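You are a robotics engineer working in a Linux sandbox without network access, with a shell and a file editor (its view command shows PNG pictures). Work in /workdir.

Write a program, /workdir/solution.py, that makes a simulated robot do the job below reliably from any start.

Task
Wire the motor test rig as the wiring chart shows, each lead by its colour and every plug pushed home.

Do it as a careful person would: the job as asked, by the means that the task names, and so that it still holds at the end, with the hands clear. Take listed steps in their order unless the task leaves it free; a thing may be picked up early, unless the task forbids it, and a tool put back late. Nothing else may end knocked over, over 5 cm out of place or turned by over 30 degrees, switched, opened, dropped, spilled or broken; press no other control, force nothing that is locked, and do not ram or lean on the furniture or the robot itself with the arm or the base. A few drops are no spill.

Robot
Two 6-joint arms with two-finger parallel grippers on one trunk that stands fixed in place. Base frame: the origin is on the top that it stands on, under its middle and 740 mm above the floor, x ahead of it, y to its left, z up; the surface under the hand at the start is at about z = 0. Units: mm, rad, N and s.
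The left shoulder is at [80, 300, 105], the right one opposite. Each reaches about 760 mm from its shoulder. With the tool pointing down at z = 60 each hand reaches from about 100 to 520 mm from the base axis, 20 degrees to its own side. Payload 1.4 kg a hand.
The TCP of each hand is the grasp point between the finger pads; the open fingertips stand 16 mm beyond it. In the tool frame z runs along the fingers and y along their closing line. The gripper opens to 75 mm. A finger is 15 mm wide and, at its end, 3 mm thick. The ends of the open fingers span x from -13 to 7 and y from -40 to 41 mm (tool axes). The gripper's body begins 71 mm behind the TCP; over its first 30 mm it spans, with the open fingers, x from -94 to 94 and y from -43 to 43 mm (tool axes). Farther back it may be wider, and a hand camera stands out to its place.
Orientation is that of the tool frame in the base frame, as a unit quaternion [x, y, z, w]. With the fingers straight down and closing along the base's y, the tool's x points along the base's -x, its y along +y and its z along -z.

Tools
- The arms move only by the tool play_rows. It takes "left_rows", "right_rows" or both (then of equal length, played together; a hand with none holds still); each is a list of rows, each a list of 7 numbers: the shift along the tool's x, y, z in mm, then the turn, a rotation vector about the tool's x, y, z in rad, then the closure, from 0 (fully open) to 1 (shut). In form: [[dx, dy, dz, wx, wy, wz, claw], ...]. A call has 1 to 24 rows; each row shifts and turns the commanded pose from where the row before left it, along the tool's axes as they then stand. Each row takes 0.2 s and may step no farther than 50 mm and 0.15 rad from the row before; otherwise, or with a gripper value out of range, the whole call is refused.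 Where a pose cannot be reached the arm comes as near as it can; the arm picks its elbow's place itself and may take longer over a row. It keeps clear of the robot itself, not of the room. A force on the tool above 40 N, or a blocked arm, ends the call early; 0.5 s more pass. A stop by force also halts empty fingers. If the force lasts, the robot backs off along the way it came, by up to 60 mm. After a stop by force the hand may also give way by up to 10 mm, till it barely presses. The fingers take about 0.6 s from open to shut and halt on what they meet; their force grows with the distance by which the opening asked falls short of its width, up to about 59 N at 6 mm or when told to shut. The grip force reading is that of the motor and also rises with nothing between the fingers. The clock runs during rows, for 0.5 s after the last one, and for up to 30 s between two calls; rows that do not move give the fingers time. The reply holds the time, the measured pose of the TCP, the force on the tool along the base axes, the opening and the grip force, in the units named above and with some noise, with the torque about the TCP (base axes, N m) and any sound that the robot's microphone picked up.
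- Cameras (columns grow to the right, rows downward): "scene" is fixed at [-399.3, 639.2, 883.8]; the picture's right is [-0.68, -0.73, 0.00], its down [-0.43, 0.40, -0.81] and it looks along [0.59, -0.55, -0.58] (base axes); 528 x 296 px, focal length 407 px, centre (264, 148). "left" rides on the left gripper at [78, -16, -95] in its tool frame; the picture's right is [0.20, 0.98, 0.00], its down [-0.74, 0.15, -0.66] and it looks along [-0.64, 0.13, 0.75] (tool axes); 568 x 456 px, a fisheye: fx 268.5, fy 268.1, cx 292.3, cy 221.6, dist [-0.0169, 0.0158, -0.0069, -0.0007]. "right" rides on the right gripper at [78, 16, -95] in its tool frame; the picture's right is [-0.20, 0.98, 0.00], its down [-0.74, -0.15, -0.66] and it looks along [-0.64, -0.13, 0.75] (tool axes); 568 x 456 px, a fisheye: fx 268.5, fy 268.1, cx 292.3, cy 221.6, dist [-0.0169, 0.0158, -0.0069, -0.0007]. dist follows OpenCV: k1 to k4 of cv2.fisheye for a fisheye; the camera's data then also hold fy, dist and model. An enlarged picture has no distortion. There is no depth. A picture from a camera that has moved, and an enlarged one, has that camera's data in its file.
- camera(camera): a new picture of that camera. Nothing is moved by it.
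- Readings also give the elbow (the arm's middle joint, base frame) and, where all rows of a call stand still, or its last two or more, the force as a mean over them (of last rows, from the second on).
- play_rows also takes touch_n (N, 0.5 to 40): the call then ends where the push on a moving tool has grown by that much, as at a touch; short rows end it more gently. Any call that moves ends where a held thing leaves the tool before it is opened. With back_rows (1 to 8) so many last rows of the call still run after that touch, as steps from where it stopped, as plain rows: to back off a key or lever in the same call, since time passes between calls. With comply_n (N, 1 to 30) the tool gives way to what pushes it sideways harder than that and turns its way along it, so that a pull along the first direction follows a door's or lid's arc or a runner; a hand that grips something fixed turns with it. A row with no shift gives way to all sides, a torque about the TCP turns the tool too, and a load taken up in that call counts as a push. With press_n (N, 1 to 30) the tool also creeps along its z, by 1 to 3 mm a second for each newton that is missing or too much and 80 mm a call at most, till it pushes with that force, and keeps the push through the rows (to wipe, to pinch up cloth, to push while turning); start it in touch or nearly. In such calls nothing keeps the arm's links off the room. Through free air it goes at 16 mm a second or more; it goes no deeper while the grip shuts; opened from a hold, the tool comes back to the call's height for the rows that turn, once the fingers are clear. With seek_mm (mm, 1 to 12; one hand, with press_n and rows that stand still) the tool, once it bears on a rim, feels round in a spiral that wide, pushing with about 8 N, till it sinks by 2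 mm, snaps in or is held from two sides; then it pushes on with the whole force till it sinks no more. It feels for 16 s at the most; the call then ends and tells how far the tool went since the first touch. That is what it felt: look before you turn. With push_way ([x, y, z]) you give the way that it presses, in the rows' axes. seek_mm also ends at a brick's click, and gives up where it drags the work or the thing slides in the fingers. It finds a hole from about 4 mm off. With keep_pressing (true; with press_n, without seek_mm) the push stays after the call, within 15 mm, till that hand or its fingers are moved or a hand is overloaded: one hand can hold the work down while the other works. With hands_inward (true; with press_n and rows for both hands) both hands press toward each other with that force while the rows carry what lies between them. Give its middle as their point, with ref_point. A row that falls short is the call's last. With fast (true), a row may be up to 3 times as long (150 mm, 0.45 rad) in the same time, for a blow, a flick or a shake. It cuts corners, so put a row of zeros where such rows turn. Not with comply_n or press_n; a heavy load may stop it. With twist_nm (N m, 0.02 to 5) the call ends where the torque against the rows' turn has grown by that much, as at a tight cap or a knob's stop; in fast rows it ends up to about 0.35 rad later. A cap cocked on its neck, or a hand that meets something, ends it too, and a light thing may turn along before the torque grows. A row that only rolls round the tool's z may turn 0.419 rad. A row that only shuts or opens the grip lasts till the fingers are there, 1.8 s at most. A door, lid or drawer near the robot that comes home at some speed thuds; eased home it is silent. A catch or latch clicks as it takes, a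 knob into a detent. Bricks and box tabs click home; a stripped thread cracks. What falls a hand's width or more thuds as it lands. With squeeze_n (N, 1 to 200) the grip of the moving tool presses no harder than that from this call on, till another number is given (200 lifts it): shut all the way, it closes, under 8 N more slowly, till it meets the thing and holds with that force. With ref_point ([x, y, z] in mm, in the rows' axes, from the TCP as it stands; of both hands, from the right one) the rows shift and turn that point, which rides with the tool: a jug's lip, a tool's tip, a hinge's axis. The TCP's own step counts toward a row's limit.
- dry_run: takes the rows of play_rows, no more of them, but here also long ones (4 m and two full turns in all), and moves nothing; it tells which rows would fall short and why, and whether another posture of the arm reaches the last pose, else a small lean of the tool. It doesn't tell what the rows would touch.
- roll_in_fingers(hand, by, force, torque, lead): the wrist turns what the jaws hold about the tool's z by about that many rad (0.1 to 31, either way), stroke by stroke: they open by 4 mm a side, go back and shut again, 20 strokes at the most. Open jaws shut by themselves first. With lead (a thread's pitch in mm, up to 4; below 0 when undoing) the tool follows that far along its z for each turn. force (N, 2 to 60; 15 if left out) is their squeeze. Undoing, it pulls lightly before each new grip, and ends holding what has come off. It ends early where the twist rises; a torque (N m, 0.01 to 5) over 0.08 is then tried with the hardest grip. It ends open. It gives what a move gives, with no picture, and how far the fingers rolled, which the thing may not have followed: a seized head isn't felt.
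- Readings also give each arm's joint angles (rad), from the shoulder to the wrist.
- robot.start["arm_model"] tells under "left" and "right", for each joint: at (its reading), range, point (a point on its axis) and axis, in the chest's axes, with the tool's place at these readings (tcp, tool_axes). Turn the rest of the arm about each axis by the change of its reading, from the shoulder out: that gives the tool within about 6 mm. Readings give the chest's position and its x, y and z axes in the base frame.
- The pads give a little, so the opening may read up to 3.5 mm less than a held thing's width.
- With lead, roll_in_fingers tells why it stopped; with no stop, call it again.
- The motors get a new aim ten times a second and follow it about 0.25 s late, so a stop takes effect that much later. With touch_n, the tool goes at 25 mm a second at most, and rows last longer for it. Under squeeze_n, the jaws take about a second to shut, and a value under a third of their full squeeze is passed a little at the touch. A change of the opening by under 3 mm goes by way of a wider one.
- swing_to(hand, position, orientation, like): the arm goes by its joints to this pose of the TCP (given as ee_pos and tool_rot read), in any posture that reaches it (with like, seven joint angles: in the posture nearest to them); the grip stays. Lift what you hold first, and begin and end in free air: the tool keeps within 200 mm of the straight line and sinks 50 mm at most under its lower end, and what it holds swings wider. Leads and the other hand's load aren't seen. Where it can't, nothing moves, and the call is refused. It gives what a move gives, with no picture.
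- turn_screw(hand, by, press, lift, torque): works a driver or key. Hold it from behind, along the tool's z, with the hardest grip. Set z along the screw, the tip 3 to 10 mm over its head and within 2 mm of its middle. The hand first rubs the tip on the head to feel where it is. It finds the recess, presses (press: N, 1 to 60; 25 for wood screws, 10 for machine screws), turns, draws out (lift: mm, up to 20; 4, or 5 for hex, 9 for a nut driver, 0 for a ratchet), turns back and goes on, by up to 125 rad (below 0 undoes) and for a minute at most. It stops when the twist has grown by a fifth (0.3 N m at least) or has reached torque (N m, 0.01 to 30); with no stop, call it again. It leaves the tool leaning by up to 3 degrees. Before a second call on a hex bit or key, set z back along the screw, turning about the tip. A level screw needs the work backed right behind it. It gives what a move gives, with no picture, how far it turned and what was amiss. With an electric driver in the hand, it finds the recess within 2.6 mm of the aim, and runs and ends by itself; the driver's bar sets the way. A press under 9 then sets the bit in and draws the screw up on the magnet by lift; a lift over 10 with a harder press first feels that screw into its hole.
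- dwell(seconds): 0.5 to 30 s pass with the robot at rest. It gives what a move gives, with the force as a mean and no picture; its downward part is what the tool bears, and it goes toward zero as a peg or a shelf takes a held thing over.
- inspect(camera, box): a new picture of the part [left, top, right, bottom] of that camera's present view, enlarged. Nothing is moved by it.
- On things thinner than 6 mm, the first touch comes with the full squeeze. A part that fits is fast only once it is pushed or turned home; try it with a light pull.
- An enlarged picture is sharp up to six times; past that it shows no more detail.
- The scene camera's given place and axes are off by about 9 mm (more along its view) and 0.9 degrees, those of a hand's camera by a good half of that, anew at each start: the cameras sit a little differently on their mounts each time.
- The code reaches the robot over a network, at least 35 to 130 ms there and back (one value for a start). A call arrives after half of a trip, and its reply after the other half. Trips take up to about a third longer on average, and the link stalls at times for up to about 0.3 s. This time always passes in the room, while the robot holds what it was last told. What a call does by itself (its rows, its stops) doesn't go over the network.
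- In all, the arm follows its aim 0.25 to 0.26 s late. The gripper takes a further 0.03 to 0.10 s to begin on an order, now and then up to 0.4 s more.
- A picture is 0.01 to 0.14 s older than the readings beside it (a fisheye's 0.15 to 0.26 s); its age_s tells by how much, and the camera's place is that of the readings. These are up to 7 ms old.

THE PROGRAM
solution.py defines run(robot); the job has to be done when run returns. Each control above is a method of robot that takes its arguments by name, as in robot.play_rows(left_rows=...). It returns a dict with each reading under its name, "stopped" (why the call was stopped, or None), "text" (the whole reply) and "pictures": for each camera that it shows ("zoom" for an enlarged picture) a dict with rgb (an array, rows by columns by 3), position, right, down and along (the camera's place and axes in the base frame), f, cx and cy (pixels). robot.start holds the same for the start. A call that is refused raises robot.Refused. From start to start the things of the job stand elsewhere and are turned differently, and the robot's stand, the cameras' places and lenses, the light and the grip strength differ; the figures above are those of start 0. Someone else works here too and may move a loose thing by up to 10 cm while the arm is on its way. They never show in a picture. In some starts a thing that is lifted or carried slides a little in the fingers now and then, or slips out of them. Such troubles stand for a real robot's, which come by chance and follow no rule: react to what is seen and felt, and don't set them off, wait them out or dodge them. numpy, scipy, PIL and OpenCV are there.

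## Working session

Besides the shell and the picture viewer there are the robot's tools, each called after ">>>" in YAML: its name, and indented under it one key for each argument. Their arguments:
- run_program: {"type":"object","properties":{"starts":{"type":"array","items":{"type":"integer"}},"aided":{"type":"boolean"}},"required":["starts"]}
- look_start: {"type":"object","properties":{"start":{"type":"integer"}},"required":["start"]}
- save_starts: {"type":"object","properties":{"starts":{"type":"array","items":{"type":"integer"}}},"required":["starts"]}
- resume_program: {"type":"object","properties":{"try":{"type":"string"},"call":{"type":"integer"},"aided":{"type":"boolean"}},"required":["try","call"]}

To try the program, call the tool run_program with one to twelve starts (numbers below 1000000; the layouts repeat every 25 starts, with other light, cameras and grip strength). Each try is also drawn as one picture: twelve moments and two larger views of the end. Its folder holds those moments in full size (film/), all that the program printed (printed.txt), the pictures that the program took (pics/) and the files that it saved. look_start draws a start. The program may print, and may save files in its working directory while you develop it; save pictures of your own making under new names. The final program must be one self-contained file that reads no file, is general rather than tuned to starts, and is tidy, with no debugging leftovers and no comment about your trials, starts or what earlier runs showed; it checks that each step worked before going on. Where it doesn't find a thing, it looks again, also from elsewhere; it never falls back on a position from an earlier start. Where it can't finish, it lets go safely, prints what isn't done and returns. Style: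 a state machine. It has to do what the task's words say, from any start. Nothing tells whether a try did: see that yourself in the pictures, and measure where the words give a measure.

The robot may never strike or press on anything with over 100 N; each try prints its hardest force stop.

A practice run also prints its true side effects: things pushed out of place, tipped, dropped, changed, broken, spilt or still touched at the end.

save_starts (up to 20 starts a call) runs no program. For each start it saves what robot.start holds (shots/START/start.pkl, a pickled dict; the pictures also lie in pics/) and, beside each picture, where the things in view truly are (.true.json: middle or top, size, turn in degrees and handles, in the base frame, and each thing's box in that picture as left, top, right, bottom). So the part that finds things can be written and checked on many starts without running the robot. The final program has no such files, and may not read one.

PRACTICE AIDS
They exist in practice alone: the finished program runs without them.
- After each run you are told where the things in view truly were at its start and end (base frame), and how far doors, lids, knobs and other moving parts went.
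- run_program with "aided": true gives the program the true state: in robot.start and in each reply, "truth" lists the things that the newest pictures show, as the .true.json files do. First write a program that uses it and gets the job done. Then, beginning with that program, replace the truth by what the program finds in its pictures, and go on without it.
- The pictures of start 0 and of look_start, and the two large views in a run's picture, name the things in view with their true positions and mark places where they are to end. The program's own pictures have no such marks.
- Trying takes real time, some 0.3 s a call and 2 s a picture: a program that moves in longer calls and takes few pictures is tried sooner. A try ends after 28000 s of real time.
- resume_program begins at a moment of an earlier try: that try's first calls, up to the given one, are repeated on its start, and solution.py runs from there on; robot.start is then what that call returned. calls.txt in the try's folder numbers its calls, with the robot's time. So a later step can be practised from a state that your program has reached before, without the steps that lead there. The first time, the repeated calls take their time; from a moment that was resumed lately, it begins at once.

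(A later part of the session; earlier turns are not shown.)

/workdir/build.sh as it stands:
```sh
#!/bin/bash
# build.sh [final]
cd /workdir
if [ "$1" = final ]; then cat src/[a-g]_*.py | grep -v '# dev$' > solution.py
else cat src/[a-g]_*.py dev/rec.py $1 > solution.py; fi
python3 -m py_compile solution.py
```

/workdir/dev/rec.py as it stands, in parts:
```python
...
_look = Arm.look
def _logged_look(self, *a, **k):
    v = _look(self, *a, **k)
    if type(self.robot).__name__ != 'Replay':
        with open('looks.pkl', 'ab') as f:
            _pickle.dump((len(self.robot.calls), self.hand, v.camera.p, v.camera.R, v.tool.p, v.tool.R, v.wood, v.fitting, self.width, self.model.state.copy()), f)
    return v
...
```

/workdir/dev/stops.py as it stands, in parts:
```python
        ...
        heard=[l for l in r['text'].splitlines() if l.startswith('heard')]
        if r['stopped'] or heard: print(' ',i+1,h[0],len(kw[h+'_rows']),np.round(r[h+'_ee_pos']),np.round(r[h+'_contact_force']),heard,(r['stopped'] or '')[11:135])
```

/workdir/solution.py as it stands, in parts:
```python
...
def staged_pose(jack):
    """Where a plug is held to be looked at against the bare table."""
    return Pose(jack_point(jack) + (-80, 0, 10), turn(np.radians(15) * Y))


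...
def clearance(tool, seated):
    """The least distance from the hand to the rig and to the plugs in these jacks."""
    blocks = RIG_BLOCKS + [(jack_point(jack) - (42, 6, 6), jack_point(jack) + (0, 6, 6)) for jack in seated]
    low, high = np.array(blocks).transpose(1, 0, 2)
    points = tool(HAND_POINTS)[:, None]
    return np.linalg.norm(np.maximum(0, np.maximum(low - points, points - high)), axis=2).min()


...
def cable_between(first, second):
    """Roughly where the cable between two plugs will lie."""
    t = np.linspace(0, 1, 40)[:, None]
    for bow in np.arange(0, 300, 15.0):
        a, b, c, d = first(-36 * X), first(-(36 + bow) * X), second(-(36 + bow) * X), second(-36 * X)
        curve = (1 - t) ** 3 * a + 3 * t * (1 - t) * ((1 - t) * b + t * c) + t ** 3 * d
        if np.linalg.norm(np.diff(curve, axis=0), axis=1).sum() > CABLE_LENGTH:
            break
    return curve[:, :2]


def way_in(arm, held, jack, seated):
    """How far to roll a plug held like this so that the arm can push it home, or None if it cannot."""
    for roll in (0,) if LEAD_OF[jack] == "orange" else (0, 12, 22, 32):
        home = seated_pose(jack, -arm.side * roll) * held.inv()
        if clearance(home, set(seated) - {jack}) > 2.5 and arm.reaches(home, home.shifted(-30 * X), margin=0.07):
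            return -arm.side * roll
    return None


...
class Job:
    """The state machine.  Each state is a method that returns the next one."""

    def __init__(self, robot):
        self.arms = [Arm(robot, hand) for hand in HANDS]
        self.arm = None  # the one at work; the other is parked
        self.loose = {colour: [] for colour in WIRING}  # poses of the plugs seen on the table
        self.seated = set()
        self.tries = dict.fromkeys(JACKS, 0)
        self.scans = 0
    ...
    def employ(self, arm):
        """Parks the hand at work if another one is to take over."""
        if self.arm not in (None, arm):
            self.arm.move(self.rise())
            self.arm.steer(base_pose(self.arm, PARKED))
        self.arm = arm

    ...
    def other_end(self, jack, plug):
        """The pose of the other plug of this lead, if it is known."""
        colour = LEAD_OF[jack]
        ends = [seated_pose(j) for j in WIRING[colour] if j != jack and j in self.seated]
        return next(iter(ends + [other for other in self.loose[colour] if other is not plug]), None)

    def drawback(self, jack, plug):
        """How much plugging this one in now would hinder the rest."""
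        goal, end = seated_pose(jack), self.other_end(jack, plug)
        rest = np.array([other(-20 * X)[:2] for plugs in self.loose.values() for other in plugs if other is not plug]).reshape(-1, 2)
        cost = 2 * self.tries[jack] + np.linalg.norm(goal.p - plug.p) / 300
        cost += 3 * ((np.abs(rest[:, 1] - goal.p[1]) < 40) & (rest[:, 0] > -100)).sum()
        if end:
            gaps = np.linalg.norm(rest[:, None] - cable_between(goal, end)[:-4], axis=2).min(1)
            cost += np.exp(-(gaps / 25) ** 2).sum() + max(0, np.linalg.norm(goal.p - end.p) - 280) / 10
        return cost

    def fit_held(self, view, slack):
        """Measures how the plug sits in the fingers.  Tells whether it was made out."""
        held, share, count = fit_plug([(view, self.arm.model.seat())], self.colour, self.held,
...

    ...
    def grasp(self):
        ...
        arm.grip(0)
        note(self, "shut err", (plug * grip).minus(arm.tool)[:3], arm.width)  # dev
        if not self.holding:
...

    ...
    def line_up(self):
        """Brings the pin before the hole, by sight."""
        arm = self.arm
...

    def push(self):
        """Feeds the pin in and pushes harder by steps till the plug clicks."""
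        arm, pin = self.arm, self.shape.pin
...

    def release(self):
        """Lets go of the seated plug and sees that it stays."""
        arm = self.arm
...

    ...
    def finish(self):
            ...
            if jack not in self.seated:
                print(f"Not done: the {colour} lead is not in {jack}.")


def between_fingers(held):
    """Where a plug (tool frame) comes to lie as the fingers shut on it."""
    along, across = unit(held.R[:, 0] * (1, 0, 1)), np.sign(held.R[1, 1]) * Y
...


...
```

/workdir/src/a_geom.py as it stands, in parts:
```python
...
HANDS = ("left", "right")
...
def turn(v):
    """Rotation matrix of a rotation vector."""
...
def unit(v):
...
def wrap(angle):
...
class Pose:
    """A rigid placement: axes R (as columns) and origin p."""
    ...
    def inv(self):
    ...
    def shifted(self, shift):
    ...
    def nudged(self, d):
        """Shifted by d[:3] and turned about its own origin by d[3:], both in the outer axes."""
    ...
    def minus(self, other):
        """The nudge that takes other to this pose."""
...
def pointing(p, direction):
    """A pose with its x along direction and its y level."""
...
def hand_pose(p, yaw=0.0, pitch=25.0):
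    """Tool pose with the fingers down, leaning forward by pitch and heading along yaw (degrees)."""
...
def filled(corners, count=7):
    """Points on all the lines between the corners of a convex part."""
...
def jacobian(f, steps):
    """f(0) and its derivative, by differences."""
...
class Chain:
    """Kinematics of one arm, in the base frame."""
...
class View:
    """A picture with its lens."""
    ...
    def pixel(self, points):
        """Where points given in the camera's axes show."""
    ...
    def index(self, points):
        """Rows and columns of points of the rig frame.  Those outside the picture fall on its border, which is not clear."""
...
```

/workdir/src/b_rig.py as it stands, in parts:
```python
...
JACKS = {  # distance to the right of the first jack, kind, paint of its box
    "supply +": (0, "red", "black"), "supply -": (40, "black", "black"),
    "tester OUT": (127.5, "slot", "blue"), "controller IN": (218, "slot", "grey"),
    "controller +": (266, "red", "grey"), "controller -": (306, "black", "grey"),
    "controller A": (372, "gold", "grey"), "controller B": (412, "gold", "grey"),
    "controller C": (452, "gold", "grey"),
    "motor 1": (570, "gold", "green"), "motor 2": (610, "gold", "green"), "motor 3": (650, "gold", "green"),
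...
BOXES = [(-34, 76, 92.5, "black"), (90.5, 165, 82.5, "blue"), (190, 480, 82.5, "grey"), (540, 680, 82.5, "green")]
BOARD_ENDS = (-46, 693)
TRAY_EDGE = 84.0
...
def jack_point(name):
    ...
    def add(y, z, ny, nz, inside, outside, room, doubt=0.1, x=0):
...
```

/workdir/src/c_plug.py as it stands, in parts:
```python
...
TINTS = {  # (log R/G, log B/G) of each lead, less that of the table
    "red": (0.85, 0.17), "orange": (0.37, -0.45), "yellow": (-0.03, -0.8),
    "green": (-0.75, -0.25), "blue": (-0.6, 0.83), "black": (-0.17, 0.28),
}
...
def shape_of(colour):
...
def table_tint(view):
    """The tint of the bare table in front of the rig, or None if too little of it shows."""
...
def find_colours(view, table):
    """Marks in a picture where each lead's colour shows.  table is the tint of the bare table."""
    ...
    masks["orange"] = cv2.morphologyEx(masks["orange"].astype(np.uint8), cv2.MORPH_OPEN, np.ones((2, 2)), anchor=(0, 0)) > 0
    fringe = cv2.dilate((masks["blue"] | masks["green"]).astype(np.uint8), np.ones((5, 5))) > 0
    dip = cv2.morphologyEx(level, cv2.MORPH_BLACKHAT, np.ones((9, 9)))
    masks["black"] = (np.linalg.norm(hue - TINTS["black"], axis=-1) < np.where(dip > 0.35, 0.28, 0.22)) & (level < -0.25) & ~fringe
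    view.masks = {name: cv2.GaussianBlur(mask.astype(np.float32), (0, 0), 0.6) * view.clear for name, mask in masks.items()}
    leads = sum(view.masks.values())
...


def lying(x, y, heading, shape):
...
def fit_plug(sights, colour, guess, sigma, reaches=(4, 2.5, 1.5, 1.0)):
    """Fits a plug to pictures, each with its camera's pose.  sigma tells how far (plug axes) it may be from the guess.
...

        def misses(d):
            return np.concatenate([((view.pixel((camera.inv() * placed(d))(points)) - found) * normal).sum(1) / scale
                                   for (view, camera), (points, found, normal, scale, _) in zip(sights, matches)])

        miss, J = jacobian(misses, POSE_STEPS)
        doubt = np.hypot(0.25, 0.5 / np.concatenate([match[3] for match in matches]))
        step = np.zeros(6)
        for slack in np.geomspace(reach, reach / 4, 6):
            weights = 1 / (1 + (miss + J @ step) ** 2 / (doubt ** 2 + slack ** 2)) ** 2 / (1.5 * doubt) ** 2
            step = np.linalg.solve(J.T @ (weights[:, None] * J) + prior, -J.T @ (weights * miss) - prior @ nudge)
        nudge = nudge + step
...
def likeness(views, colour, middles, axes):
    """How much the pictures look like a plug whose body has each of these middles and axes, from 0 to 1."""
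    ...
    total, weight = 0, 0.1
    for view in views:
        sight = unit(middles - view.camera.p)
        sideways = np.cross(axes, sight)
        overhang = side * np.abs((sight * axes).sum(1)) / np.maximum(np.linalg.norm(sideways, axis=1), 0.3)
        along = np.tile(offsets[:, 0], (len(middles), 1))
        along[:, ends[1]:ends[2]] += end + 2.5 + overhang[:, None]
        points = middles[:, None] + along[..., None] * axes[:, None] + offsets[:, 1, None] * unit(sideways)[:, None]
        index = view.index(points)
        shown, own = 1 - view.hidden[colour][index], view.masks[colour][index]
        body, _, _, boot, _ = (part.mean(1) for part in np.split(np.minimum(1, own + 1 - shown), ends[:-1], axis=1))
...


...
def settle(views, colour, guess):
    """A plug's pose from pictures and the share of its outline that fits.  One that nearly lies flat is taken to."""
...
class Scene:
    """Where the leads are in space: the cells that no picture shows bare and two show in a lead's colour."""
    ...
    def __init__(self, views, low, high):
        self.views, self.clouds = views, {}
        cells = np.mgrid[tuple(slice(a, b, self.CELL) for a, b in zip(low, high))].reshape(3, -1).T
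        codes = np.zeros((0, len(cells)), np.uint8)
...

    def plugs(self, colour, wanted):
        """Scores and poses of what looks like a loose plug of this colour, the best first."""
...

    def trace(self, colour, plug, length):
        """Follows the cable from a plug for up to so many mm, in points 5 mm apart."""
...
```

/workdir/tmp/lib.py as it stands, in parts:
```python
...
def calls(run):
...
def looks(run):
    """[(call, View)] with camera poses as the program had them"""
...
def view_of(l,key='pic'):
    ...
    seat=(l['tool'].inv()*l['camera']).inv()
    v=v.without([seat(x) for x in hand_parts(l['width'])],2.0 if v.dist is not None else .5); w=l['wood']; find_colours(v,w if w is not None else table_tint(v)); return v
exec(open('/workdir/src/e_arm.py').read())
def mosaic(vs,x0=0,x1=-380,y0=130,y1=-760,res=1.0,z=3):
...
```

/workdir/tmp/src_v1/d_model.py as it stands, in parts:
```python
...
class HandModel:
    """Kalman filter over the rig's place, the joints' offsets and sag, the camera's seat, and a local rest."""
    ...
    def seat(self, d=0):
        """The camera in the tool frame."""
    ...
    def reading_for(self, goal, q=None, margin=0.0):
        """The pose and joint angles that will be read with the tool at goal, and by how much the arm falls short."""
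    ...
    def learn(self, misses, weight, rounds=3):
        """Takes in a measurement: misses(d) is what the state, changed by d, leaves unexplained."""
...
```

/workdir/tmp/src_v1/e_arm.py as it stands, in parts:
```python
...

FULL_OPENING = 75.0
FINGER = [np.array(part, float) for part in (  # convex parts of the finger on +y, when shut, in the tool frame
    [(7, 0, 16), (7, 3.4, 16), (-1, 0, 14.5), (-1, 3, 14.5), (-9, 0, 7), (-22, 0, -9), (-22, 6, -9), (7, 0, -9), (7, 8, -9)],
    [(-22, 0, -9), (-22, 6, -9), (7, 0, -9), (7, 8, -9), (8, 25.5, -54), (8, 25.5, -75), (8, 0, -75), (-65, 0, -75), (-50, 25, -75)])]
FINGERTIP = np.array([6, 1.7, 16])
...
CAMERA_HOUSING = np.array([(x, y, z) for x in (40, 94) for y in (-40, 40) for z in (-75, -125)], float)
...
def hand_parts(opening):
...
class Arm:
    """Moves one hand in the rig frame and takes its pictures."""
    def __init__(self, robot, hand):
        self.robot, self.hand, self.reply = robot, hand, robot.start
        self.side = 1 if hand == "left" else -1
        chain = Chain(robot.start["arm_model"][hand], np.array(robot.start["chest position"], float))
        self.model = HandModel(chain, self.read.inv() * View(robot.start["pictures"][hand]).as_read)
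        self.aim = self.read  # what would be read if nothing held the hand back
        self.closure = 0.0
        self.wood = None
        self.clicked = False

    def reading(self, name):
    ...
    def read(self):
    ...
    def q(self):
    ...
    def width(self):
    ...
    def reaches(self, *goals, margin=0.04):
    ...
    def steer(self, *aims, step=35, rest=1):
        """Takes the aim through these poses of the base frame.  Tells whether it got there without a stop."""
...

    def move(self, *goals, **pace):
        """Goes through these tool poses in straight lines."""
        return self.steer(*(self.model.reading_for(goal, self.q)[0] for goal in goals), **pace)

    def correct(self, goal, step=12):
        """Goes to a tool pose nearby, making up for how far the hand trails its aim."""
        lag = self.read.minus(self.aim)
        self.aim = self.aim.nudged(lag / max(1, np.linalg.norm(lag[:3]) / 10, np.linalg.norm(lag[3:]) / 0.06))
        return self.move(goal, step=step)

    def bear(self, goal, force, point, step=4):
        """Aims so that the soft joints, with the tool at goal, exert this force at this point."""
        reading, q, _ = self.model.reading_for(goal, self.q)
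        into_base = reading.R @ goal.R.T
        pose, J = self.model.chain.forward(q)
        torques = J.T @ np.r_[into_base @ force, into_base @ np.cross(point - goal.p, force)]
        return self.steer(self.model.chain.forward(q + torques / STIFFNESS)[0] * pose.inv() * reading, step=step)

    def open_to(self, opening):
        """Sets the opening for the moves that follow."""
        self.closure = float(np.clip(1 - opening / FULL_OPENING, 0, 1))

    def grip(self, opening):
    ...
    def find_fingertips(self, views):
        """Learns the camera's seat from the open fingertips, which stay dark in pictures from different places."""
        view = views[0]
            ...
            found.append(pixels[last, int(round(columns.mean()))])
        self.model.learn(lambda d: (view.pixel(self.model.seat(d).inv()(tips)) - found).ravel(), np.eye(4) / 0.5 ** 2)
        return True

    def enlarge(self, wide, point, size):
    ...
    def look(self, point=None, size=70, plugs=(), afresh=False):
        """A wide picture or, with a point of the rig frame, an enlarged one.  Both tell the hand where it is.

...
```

View /workdir/tmp/a.png

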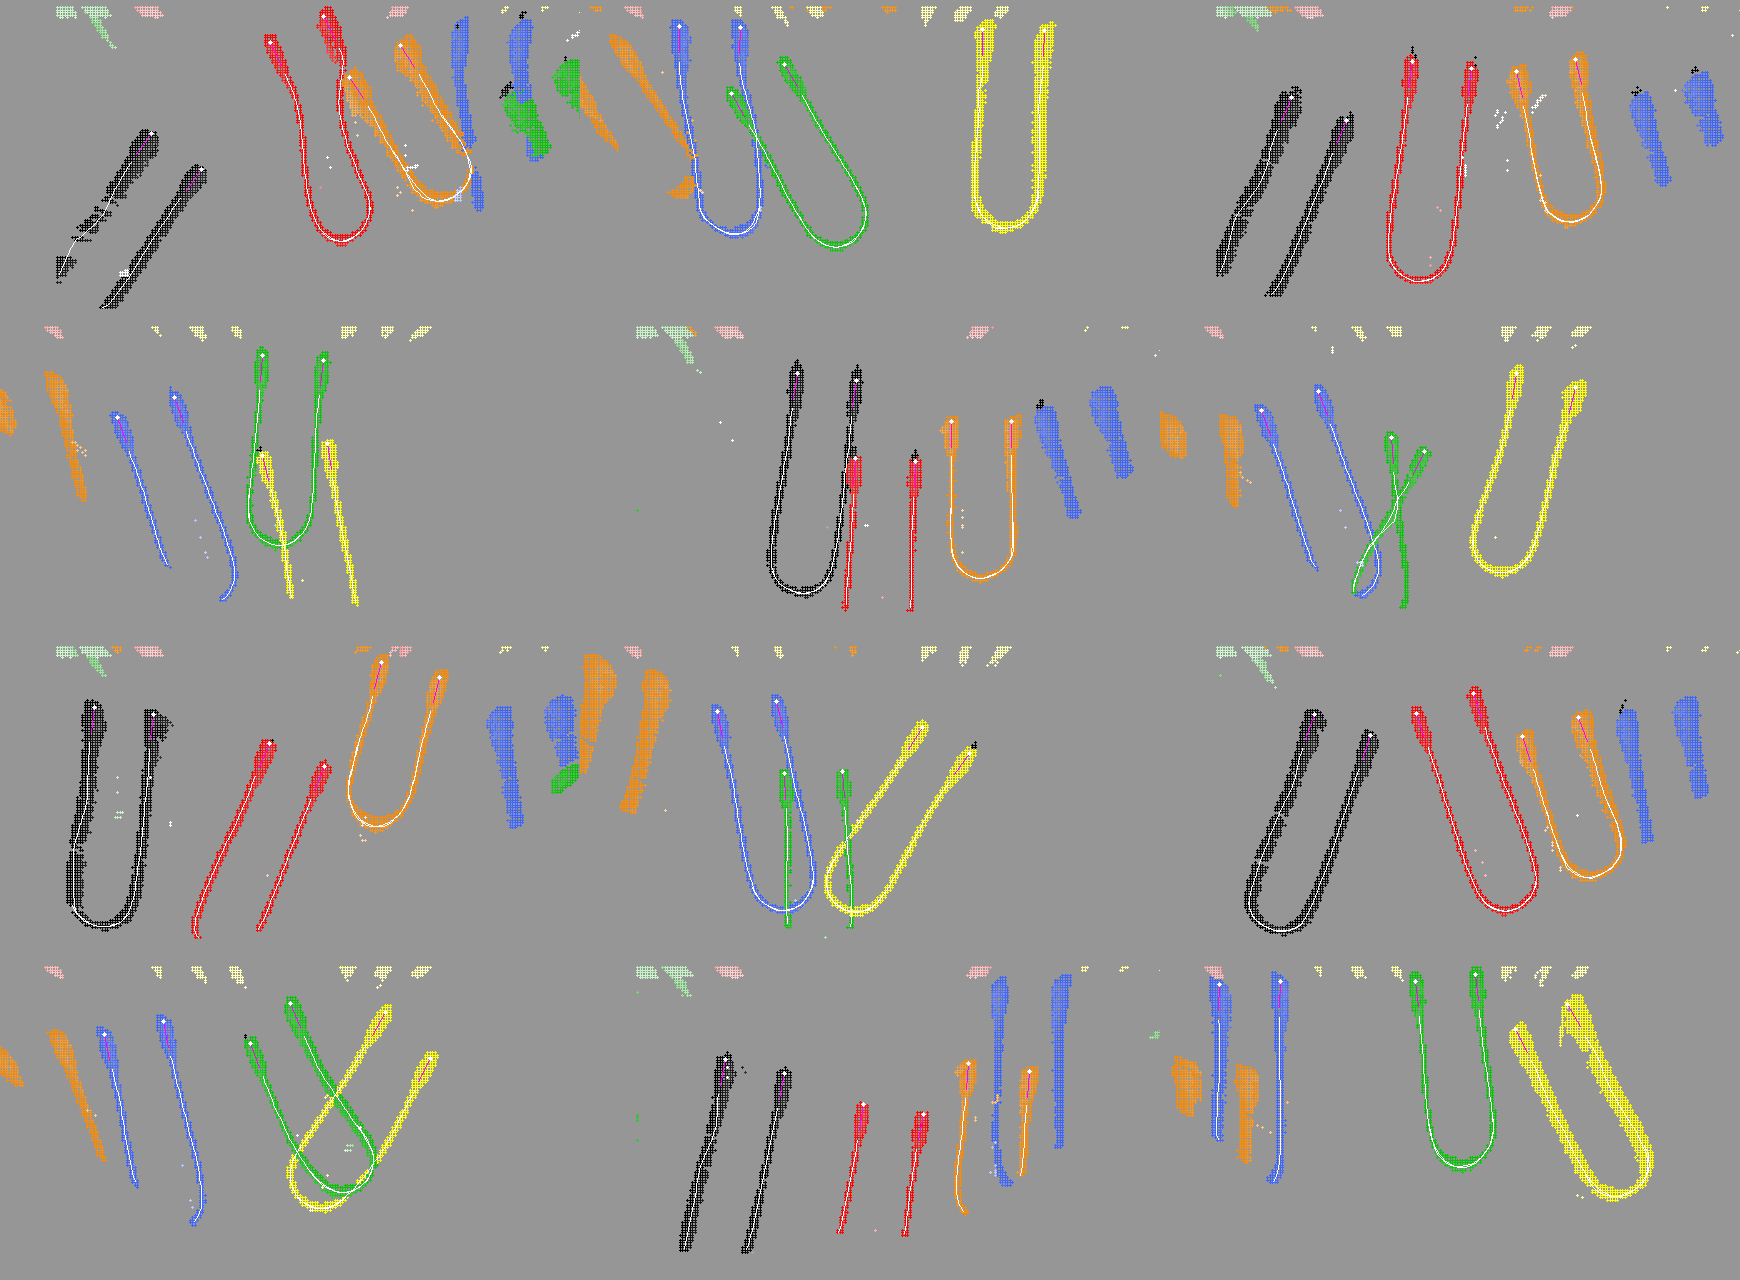

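```bash
cd /workdir; python3 - <<'EOF'
c=open('src/c_plug.py').read()
i=c.index('    fringe = cv2.dilate'); j=c.index('    view.masks = {name')
c=c[:i]+'''    grey, window = view.image.mean(2), np.ones((5, 5))
    fringe = cv2.dilate((masks["blue"] | masks["green"]).astype(np.uint8), window) > 0
    fringe |= grey > 0.6 * cv2.erode(grey, window) + 0.4 * cv2.dilate(grey, window) + 6
    dip = cv2.morphologyEx(level, cv2.MORPH_BLACKHAT, np.ones((9, 9)))
    masks["black"] = (np.linalg.norm(hue - TINTS["black"], axis=-1) < np.where(dip > 0.35, 0.27, 0.22)) & (level < -0.25) & ~fringe
'''+c[j:]
c=c.replace('''    def plugs(self, colour, wanted):''','''    def taken(self, points):
        """How surely some lead is at each of these points: no picture may show it bare."""
        leads = [np.where(view.clear[index] > 0, sum(mask[index] for mask in view.masks.values()), 1)
                 for view in self.views for index in [view.index(points)]]
        return np.clip(np.min(leads, 0), 0, 1)

    def plugs(self, colour, wanted):''')
open('src/c_plug.py','w').write(c)

e=open('src/e_arm.py').read()
i=e.index('    def move(self'); j=e.index('    def bear(')
e=e[:i]+'''    def move(self, *goals, **pace):
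        """Goes through these tool poses in straight lines."""
        aims = [self.model.reading_for(goal, self.q)[0] for goal in goals]
        if not self.steer(*aims, **pace):
            return False
        if self.trailing() > 1.3:  # the arm has dodged itself, which shifts its command for good
            self.aim = self.read
            return self.steer(aims[-1], **pace)
        return True

    def trailing(self):
        """How far the hand is from its aim, as a share of what friction and sag explain."""
        lag = self.read.minus(self.aim)
        return max(np.linalg.norm(lag[:3]) / 10, np.linalg.norm(lag[3:]) / 0.06)

    def correct(self, *goals, step=SLOW):
        """Goes to tool poses nearby, making up for how far the hand trails its aim."""
        self.aim = self.aim.nudged(self.read.minus(self.aim) / max(1, self.trailing()))
        return self.steer(*(self.model.reading_for(goal, self.q)[0] for goal in goals), step=step)

'''+e[j:]
e=e.replace("FULL_OPENING = 75.0\n","FULL_OPENING = 75.0\nSLOW = 12  # mm a row: a stop by force then comes well under 100 N\n")
e=e.replace('''        self.model.learn(lambda d: (view.pixel(self.model.seat(d).inv()(tips)) - found).ravel(), np.eye(4) / 0.5 ** 2)
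        return True
''','''
        def misses(d):
            return (view.pixel(self.model.seat(d).inv()(tips)) - found).ravel()

        miss, J = jacobian(misses, self.model.STEPS)
        if miss @ np.linalg.solve(J @ self.model.spread @ J.T + np.eye(4), miss) > 25:
            return False
        self.model.learn(misses, np.eye(4) / 0.5 ** 2)
        return True
''')
e=e.replace('''        """Learns the camera's seat from the open fingertips, which stay dark in pictures from different places."""''','''        """Learns the camera's seat from the open fingertips, seen against different places of the table."""''')
e=e.replace('''        self.robot, self.hand, self.reply = robot, hand, robot.start
        self.side = 1 if hand == "left" else -1
        chain = Chain(robot.start["arm_model"][hand], np.array(robot.start["chest position"], float))
        self.model = HandModel(chain, self.read.inv() * View(robot.start["pictures"][hand]).as_read)
''','''        self.robot, self.hand, self.reply = robot, hand, robot.start
        self.side = 1 if hand == "left" else -1
        chain = Chain(robot.start["arm_model"][hand], np.array(robot.start["chest position"], float))
        self.model = HandModel(chain, self.read.inv() * View(robot.start["pictures"][hand]).as_read)
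''')
e=e.replace("        self.wood = None\n","        self.table = None  # the bare table's tint in this hand's pictures\n")
i=e.index('        for view in views:\n            view.tool')
e=e[:i]+'''        for view in views:
            view.camera, view.fitting = tool * self.model.seat(), fitting
        tint = table_tint(views[0])
        self.table = self.table if tint is None else tint
        if self.table is not None:
            for view in views:
                find_colours(view, self.table)
        return views
'''
e=e.replace('''"""A wide picture or, with a point of the rig frame, an enlarged one.  Both tell the hand where it is.''','''"""A wide picture and, with a point of the rig frame, an enlarged one.  They tell the hand where it is.''')
open('src/e_arm.py','w').write(e)

r=open('dev/rec.py').read()
r=r.replace('''    v = _look(self, *a, **k)
''','''    vs = _look(self, *a, **k); v = vs[-1]; tool = v.camera * self.model.seat().inv()
''').replace("v.tool.p, v.tool.R, v.wood","tool.p, tool.R, self.table").replace("    return v\n","    return vs\n")
open('dev/rec.py','w').write(r)
EOF
cat > src/f_plan.py <<'EOF'


# ---------------------------------------------------------------- planning

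WIRING = {  # the chart: each lead's left and right jack
    "red": ("supply +", "controller +"), "black": ("supply -", "controller -"),
    "orange": ("tester OUT", "controller IN"), "yellow": ("controller A", "motor 1"),
    "blue": ("controller B", "motor 3"), "green": ("controller C", "motor 2"),
}
LEAD_OF = {jack: colour for colour, jacks in WIRING.items() for jack in jacks}
FAR_APART = [(a, b) for a in ("black", "red", "orange") for b in ("blue", "green", "yellow")]  # too far to stay linked
CABLE_LENGTH = dict.fromkeys(WIRING, 430.0) | {"orange": 310.0}
OPENING = 19.0
RIG_BLOCKS = [((0, -last, 0), (120, -first, top)) for first, last, top, _ in BOXES] + [
    ((0, -BOARD_ENDS[1], 0), (130, -BOARD_ENDS[0], 13)),  # board
    ((15, -480, 0), (120, -90, 102)),  # knob and cooling fins
    ((8, -645, 0), (110, -575, 135)),  # motor
    ((110, -700, 0), (200, 50, 400)),  # chart
    ((-200, TRAY_EDGE + 4, 0), (0, 300, 30))]  # tray
HAND_POINTS = np.vstack([filled(part) for part in hand_parts(OPENING) + [CAMERA_HOUSING]])
STANCES = [(abs(pitch - 33) / 10 + abs(wrap(np.radians(2 * yaw))) * 3 + 4 * (abs(yaw) > 90), pitch, yaw)
           for pitch in (33, 39, 22, 6) for yaw in (0, -15, 15, -30, 30, 180)]

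Grasp = collections.namedtuple("Grasp", "cost tool on_body to_plug_in")


class Plug:
    """A loose plug: its pose, the scene that showed it, and its cable as far as that could be followed."""

    def __init__(self, colour, pose, scene):
        self.colour, self.shape, self.pose, self.scene = colour, shape_of(colour), pose, scene
        self.line = scene.trace(colour, pose, CABLE_LENGTH[colour] / 2)

    @property
    def middle(self):
        return self.pose(-20 * X)


def seated_pose(jack, roll=0.0):
    return Pose(jack_point(jack), turn(np.radians(roll) * X))


def staged_pose(jack, roll):
    """Where a plug is held to be looked at against the bare table."""
    return Pose(jack_point(jack) + (-80, 0, 16), turn(np.radians(20) * Y) @ turn(np.radians(roll) * X))


def grip_at(handle, pitch, yaw):
    """The tool's pose with the fingertips just under this place of a lead."""
    hand = hand_pose([0, 0, 0], np.degrees(handle.heading) + yaw, pitch)
    return hand.shifted((*handle.p[:2], max(0.8, handle.p[2] - 4.7)) - hand.R @ (FINGERTIP * (1, 0, 1)))


def between_fingers(held):
    """Where a plug (tool frame) comes to lie as the fingers shut on it."""
    along, across = unit(held.R[:, 0] * (1, 0, 1)), np.sign(held.R[1, 1]) * Y
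    return Pose(held.p * (1, 0, 1), np.transpose([along, across, np.cross(along, across)]))


def clearance(tool, seated):
    """The least distance from the hand to the rig and to the plugs in these jacks."""
    blocks = RIG_BLOCKS + [(jack_point(jack) - (46, 5, 6), jack_point(jack) + (0, 5, 6)) for jack in seated]
    low, high = np.array(blocks).transpose(1, 0, 2)
    points = tool(HAND_POINTS)[:, None]
    return np.linalg.norm(np.maximum(0, np.maximum(low - points, points - high)), axis=2).min()


def surroundings(plug, scene, seated):
    """Points of all the leads but this plug and the start of its cable."""
    own = np.vstack([plug.pose(np.outer(np.arange(-36, 15, 3), X)), plug.line[:12]])
    clouds = [cloud[cKDTree(own).query(cloud)[0] > 12] if colour in (plug.colour, "black") else cloud
              for colour, cloud in scene.clouds.items()]
    stubs = [jack_point(jack) - np.outer(np.arange(0, 60, 1.0), X) for jack in seated]
    return np.vstack(clouds + stubs)


def hindrance(tool, half, scene, others):
    """How much other leads are in the way of the fingers as they shut on something of this half width."""
    tip, across = tool(FINGERTIP * (1, 0, 1)), tool.R[:, 1]
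    a, b, up = np.meshgrid(np.arange(-4, 9, 2.0), np.arange(half + 2.5, OPENING / 2 + 3, 1.0), (1.5, 6))
    offsets = a[..., None] * np.cross(across, Z) + up[..., None] * Z
    low = sum(scene.taken(tip + offsets + side * b[..., None] * across).max(-1).mean() for side in (-1, 1))
    x, y, z = tool.inv()(others).T
    within = (x < 10) & (x > np.interp(-z, (-16, -7, 9, 75), (-3, -11, -24, -67))) & (np.abs(y) < OPENING / 2 + 2) & (z > -45)
    on_top = within & (z < 16) & (others[:, 2] > tip[2] + 8) & (others[:, 2] < tip[2] + 18) & (np.abs(y) < half)
    return 40 * low + min(6, 0.5 * on_top.sum()) + min(2.5, 0.05 * (within & (others[:, 2] >= tip[2] + 18)).sum())


def way_past(tool, others):
    """The sidestep with which the shut fingertips come down past the cables that hang over a grip."""
    tip = tool(FINGERTIP * (1, 0, 1) - 3 * X)
    over = others[others[:, 2] > tip[2] + 15]
    steps = [a * np.cross(tool.R[:, 1], Z) + b * tool.R[:, 1] for a in (0, -9, 9) for b in (0, -7, 7, -13, 13)]
    return min(steps, key=lambda step: 0.02 * np.linalg.norm(step) + np.exp(-((over - tip - step)[:, :2] ** 2).sum(1) / 30).sum())


def way_out(plug, tool, others):
    """How far to draw a gripped plug back, along the table, before nothing lies over its front."""
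    x, y, z = plug.pose.inv()(others).T
    over = x[(np.abs(y) < 8) & (z > 6) & (x > (plug.pose.inv() * tool)(FINGERTIP)[0]) & (x < plug.shape.pin + 2)]
    return plug.shape.pin + 6 - np.sort(over)[2] if len(over) > 5 else 0


def way_in(arm, held, jack, seated, room=3.0):
    """How far to roll a plug held like this so that the arm can push it home, or None if it cannot."""
    for roll in (0,) if LEAD_OF[jack] == "orange" else (0, 12, 22, 32):
        home = seated_pose(jack, -arm.side * roll) * held.inv()
        if clearance(home, set(seated) - {jack}) > room and arm.reaches(home, home.shifted(-30 * X), margin=0.07):
            return -arm.side * roll
    return None


def way_to_grasp(arm, plug, jack, seated, scene):
    """This arm's best grasp on a plug or, failing that, on its cable.  jack is where it is to go at once, if anywhere."""
    shape, others, best = plug.shape, surroundings(plug, scene, seated), None
    handles = [(0.25 * (back - 6), plug.pose * Pose((back - shape.body) * X), shape.half) for back in (6, 9, 13, 17, 21)]
    handles += [(7 + 0.2 * k, pointing(plug.line[k], plug.line[k - 1] - plug.line[k + 1]), 2.2)
                for k in range(1, min(10, len(plug.line) - 1), 2)]

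    @functools.cache
    def in_reach(pitch, yaw, on_body):
        tool = grip_at(handles[0 if on_body else -1][1], pitch, yaw)
        return arm.reaches(tool, tool.shifted(50 * Z))

    for cost, handle, half, pitch, yaw in sorted(((a + b, handle, half, pitch, yaw) for a, handle, half in handles
                                                  for b, pitch, yaw in STANCES), key=lambda option: option[0]):
        if best and cost >= best.cost:
            break
        tool, on_body = grip_at(handle, pitch, yaw), half == shape.half
        cost += hindrance(tool, half, scene, others)
        if best and cost >= best.cost or not in_reach(pitch, yaw, on_body) \
                or min(clearance(tool.shifted(up * Z), seated) for up in (0, 15, 30, 45)) < 2:
            continue
        roll = way_in(arm, between_fingers(tool.inv() * plug.pose), jack, seated, 6) if jack and on_body and abs(yaw) < 90 else None
        cost += 5 * bool(jack) if roll is None else abs(roll) / 20
        if not best or cost < best.cost:
            best = Grasp(cost, tool, on_body, roll is not None)
    return best


def blocks(jack, point):
    """Whether a plug gripped at this point would be out of the fingers' reach once the jack is taken."""
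    return abs(point[1] - jack_point(jack)[1]) < 24 and point[0] > -105


def cable_between(first, second, length):
    """Roughly where the cable between two plugs will lie."""
    t = np.linspace(0, 1, 40)[:, None]
    for bow in np.arange(0, 300, 15.0):
        a, b, c, d = first(-36 * X), first(-(36 + bow) * X), second(-(36 + bow) * X), second(-36 * X)
        curve = (1 - t) ** 3 * a + 3 * t * (1 - t) * ((1 - t) * b + t * c) + t ** 3 * d
        if np.linalg.norm(np.diff(curve, axis=0), axis=1).sum() > length:
            break
    return curve[:, :2]


def crossings(first, second):
    """Where two lines cross, seen from above: the index on each, and the sign with the first one on top."""
    a, b = first[:-1, None, :2], second[None, :-1, :2]
    u, v = first[1:, None, :2] - a, second[None, 1:, :2] - b

    def cross(p, q):
        return p[..., 0] * q[..., 1] - p[..., 1] * q[..., 0]

    area = cross(u, v) + 1e-9
    s, t = cross(b - a, v) / area, cross(b - a, u) / area
    return [(i, j, int(np.sign(area[i, j]))) for i, j in np.argwhere((s >= 0) & (s < 1) & (t >= 0) & (t < 1))]


def windings(views, colours, lines):
    """For each of two leads, the sum of the signs of the crossings where it is on top.

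    A lead that is wired first winds no more round the other than the other lay over it, so the two
    come apart if either sum is nil.
    """
    sums = [0, 0]
    for i, j, sign in crossings(*lines):
        covered = []
        for line, k, other in ((lines[0], i, colours[1]), (lines[1], j, colours[0])):
            points = np.linspace(line[max(0, k - 1)], line[min(len(line) - 1, k + 2)], 25)
            covered.append(sum(view.masks[other][view.index(points)].sum() for view in views))
        top = int(covered[0] > covered[1])
        sums[top] += -sign if top else sign
    return sums
EOF
cat > src/g_job.py <<'EOF'


# ---------------------------------------------------------------- the job

FIRST_LOOKS = [((295, 135, 170), 0, 30), ((270, 200, 200), 0, 35), ((290, 40, 170), 0, 30), ((320, 220, 150), -10, 25)]
FURTHER_LOOKS = [((320, 220, 140), -15, 22), ((340, 150, 105), -20, 25)]  # all in the base frame, for the left hand
PARKED = ((230, 410, 190), 25, 15)
OVERVIEW = [((-105, 0, 140), 10), ((-225, 95, 150), 14), ((-225, -95, 150), 14)]  # from the middle of a stretch
STRETCHES = (-320, -120, -530)
HALF_STRETCH = 190
PECKS = [(0, 0), (0, 0), (0, 1.3), (0, -1.3), (1.3, 0), (-1.3, 0)]
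TRIES_PER_LEAD = 14
MOST_STEPS = 150  # dev
MOST_STEPS = globals().get("MOST_STEPS", 500)


def base_pose(arm, place):
    (x, y, z), yaw, pitch = place
    return hand_pose((x, arm.side * y, z), arm.side * yaw, pitch)


class Job:
    """The state machine.  Each state is a method that returns the next one."""

    def __init__(self, robot):
        self.arms = [Arm(robot, hand) for hand in HANDS]
        self.lost = list(self.arms)  # those that have yet to find the rig
        self.arm = None  # the one at work; the other is parked
        self.loose = {colour: [] for colour in WIRING}
        self.seated, self.checked = set(), set()
        self.scenes = []  # those taken since a lead was last touched
        self.lines, self.sums = {}, {}  # how the cables run, and how they wind round each other
        self.tries = collections.Counter()
        self.stretches = list(STRETCHES)  # where to look next
        self.plug = self.jack = self.way = self.others = self.held = self.roll = self.taken_at = None
        self.pecks = 0

    def run(self):
        state = self.survey
        for _ in range(MOST_STEPS):
            note(self, "STATE", state.__name__, self.plug and self.plug.colour, self.jack)  # dev
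            state = state()
            if state is None:
                break
        self.finish()

    # ------------------------------------------------------------ helpers

    @property
    def holding(self):
        return self.arm.closure == 1 and (7 < self.arm.width < 15 if self.way.on_body else self.arm.width > 0.4)

    @property
    def all_loose(self):
        return [plug for plugs in self.loose.values() for plug in plugs]

    def open_jacks(self, colour):
        return [jack for jack in WIRING[colour] if jack not in self.seated]

    def look(self, point=None, size=70):
        plugs = [seated_pose(jack)(part) for jack in self.seated for part in shape_of(LEAD_OF[jack]).parts[:2]]
        if self.held:
            plugs += [(self.arm.tool * self.held)(part) for part in self.plug.shape.parts]
        return self.arm.look(point, size, plugs)

    def rise(self):
        """Takes the empty hand straight up out of the cables."""
        tool = self.arm.tool
        if tool.p[2] < 95:
            self.arm.move(tool.shifted((min(0, -40 - tool.p[0]), 0, 100 - tool.p[2])), step=SLOW, rest=0)

    def employ(self, arm):
        """Parks the hand at work if another one is to take over."""
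        if self.arm not in (None, arm):
            self.rise()
            self.arm.move(hand_pose((-130, self.arm.tool.p[1], 160), 0, 15))
            self.arm.steer(base_pose(self.arm, PARKED))
        if arm not in (None, self.arm):
            arm.steer(base_pose(arm, FURTHER_LOOKS[0]))
        self.arm = arm

    def bring(self, *poses):
        """Takes the held plug slowly through these poses.  Tells whether it got there."""
        return self.arm.move(*(pose * self.held.inv() for pose in poses), step=SLOW) and self.holding

    def ends(self, colour):
        """A lead's ends from left to right, each as its jack and its loose plug, as far as they are known."""
        jacks, plugs = self.open_jacks(colour), sorted(self.loose[colour], key=lambda plug: -plug.middle[1])
        if len(plugs) == 1:
            jacks = [min(jacks, key=lambda jack: abs(jack_point(jack)[1] - plugs[0].middle[1]))]
        loose = dict(zip(jacks, plugs))
        return [(jack, loose.get(jack)) for jack in WIRING[colour] if jack in loose or jack in self.seated]

    def other_end(self, plug):
        """The pose of the other plug of this lead, if it is known."""
        poses = [other.pose if other else seated_pose(jack) for jack, other in self.ends(plug.colour) if other is not plug]
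        return poses[0] if poses else None

    def jack_for(self, plug):
        return next(jack for jack, other in self.ends(plug.colour) if other is plug)

    def note_leads(self, scene):
        """Takes over what a new scene shows of the loose plugs, and of how the cables cross."""
        for colour, known in self.loose.items():
            wanted = len(self.open_jacks(colour))
            hits = scene.plugs(colour, wanted) if wanted else []
            note(self, "seen", colour, [(round(float(s), 2), p.p.round(), round(np.degrees(p.heading)), round(np.degrees(p.slope))) for s, p in hits]) if hits else 0  # dev
            seen = [Plug(colour, pose, scene) for score, pose in hits if score > 0.45 and abs(pose.p[1] - scene.middle) < 270]
            kept = [plug for plug in known if plug.scene in self.scenes or abs(plug.middle[1] - scene.middle) > HALF_STRETCH]
            self.loose[colour] = []
            for plug in sorted(seen[:wanted] + kept, key=lambda plug: (plug.scene not in self.scenes, abs(plug.middle[1] - plug.scene.middle))):
                if len(self.loose[colour]) < wanted and all(np.linalg.norm(plug.middle - other.middle) > 11 + 9 * (
                        plug.scene is not other.scene) for other in self.loose[colour]):
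                    self.loose[colour].append(plug)
        self.lines = {}
        for colour in WIRING:
            if len(ends := self.ends(colour)) == 2:
                halves = [plug if plug else Plug(colour, seated_pose(jack), scene) for jack, plug in ends]
                left, right = (np.vstack([half.pose.p, half.line]) for half in halves)
                self.lines[colour] = np.vstack([left, right[::-1]]), all(half.scene in self.scenes for half in halves)
        views = [view for scene in self.scenes for view in scene.views]
        self.sums = {pair: windings(views, pair, [self.lines[colour][0] for colour in pair]) for pair in FAR_APART
                     if all(self.lines.get(colour, (None, False))[1] for colour in pair)}
        note(self, "sums", {k: v for k, v in self.sums.items() if any(v)}) if any(any(v) for v in self.sums.values()) else 0  # dev

    def tangle(self, plug=None, goal=None):
        """How often leads that must come apart stay wound round each other, after this plug has gone to goal."""
        total = 0
        for pair, sums in self.sums.items():
            sums = list(sums)
            if plug and plug.colour in pair:
                own = pair.index(plug.colour)
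                way = np.array([goal, plug.pose.p] if self.jack_for(plug) == WIRING[plug.colour][0] else [plug.pose.p, goal])
                sums[own] += sum(sign for *_, sign in crossings(way, self.lines[pair[1 - own]][0]))
            total += min(map(abs, sums))
        return total

    def move_cost(self, plug, goal):
        """What speaks against taking a plug to this pose, for its own lead and for those it may wind round."""
        cost, end = 12 * self.tangle(plug, goal.p), self.other_end(plug)
        if end:
            cost += max(0, np.linalg.norm(goal.p - end.p) - 0.68 * CABLE_LENGTH[plug.colour]) / 10
            cost += 4 * ((plug.pose.p[1] - end.p[1]) * (goal.p[1] - end.p[1]) < 0)
        return cost + np.linalg.norm(goal.p - plug.pose.p) / (120 if len(self.open_jacks(plug.colour)) == 2 else 400)

    def drawback(self, jack, plug):
        """How much plugging this one in now would hinder the rest."""
        goal, end = seated_pose(jack), self.other_end(plug)
        rest = np.array([other.middle for other in self.all_loose if other is not plug]).reshape(-1, 3)
        cost = self.move_cost(plug, goal) + 1.5 * self.tries[jack] + 6 * sum(blocks(jack, point) for point in rest)
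        cable = cable_between(goal, end or plug.pose, CABLE_LENGTH[plug.colour])[:-6]
        return cost + 2.5 * np.exp(-(np.linalg.norm(rest[:, None, :2] - cable, axis=2).min(1) / 22) ** 2).sum()

    def free_spots(self, plug):
        """Costs and poses of places to lay a plug down, the best first."""
        jack, spots = self.jack_for(plug), []
        others = surroundings(plug, plug.scene, self.seated)
        others = others[cKDTree(plug.line[:30]).query(others)[0] > 8]
        taken = cKDTree(np.vstack([others] + [other.middle for other in self.all_loose if other is not plug])[:, :2])
        waiting = [other for other in JACKS if other not in self.seated and other != jack]
        for x in (-55, -80, -105, -130):
            for y in np.arange(-730, 45, 10.0):
                spot = lying(x, y, 0, plug.shape)
                gap = taken.query(spot(np.outer((8, -6, -20, -32), X))[:, :2])[0].min()
                cost = self.move_cost(plug, spot) + 8 * np.exp(-(gap / 14) ** 2) + abs(y - jack_point(jack)[1]) / 80
                cost += sum(2.5 * np.exp(-((y - jack_point(other)[1]) / 28) ** 2) + 8 * blocks(other, spot(-12 * X)) for other in waiting)
                spots.append((cost + 10 * (abs(y - plug.scene.middle) > 270), spot))
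        return sorted(spots, key=lambda spot: spot[0])

    def fit_held(self, view, slack):
        """Measures how the plug sits in the fingers.  Tells whether it was made out."""
        held, share, count = fit_plug([(view, self.arm.model.seat())], self.plug.colour, self.held,
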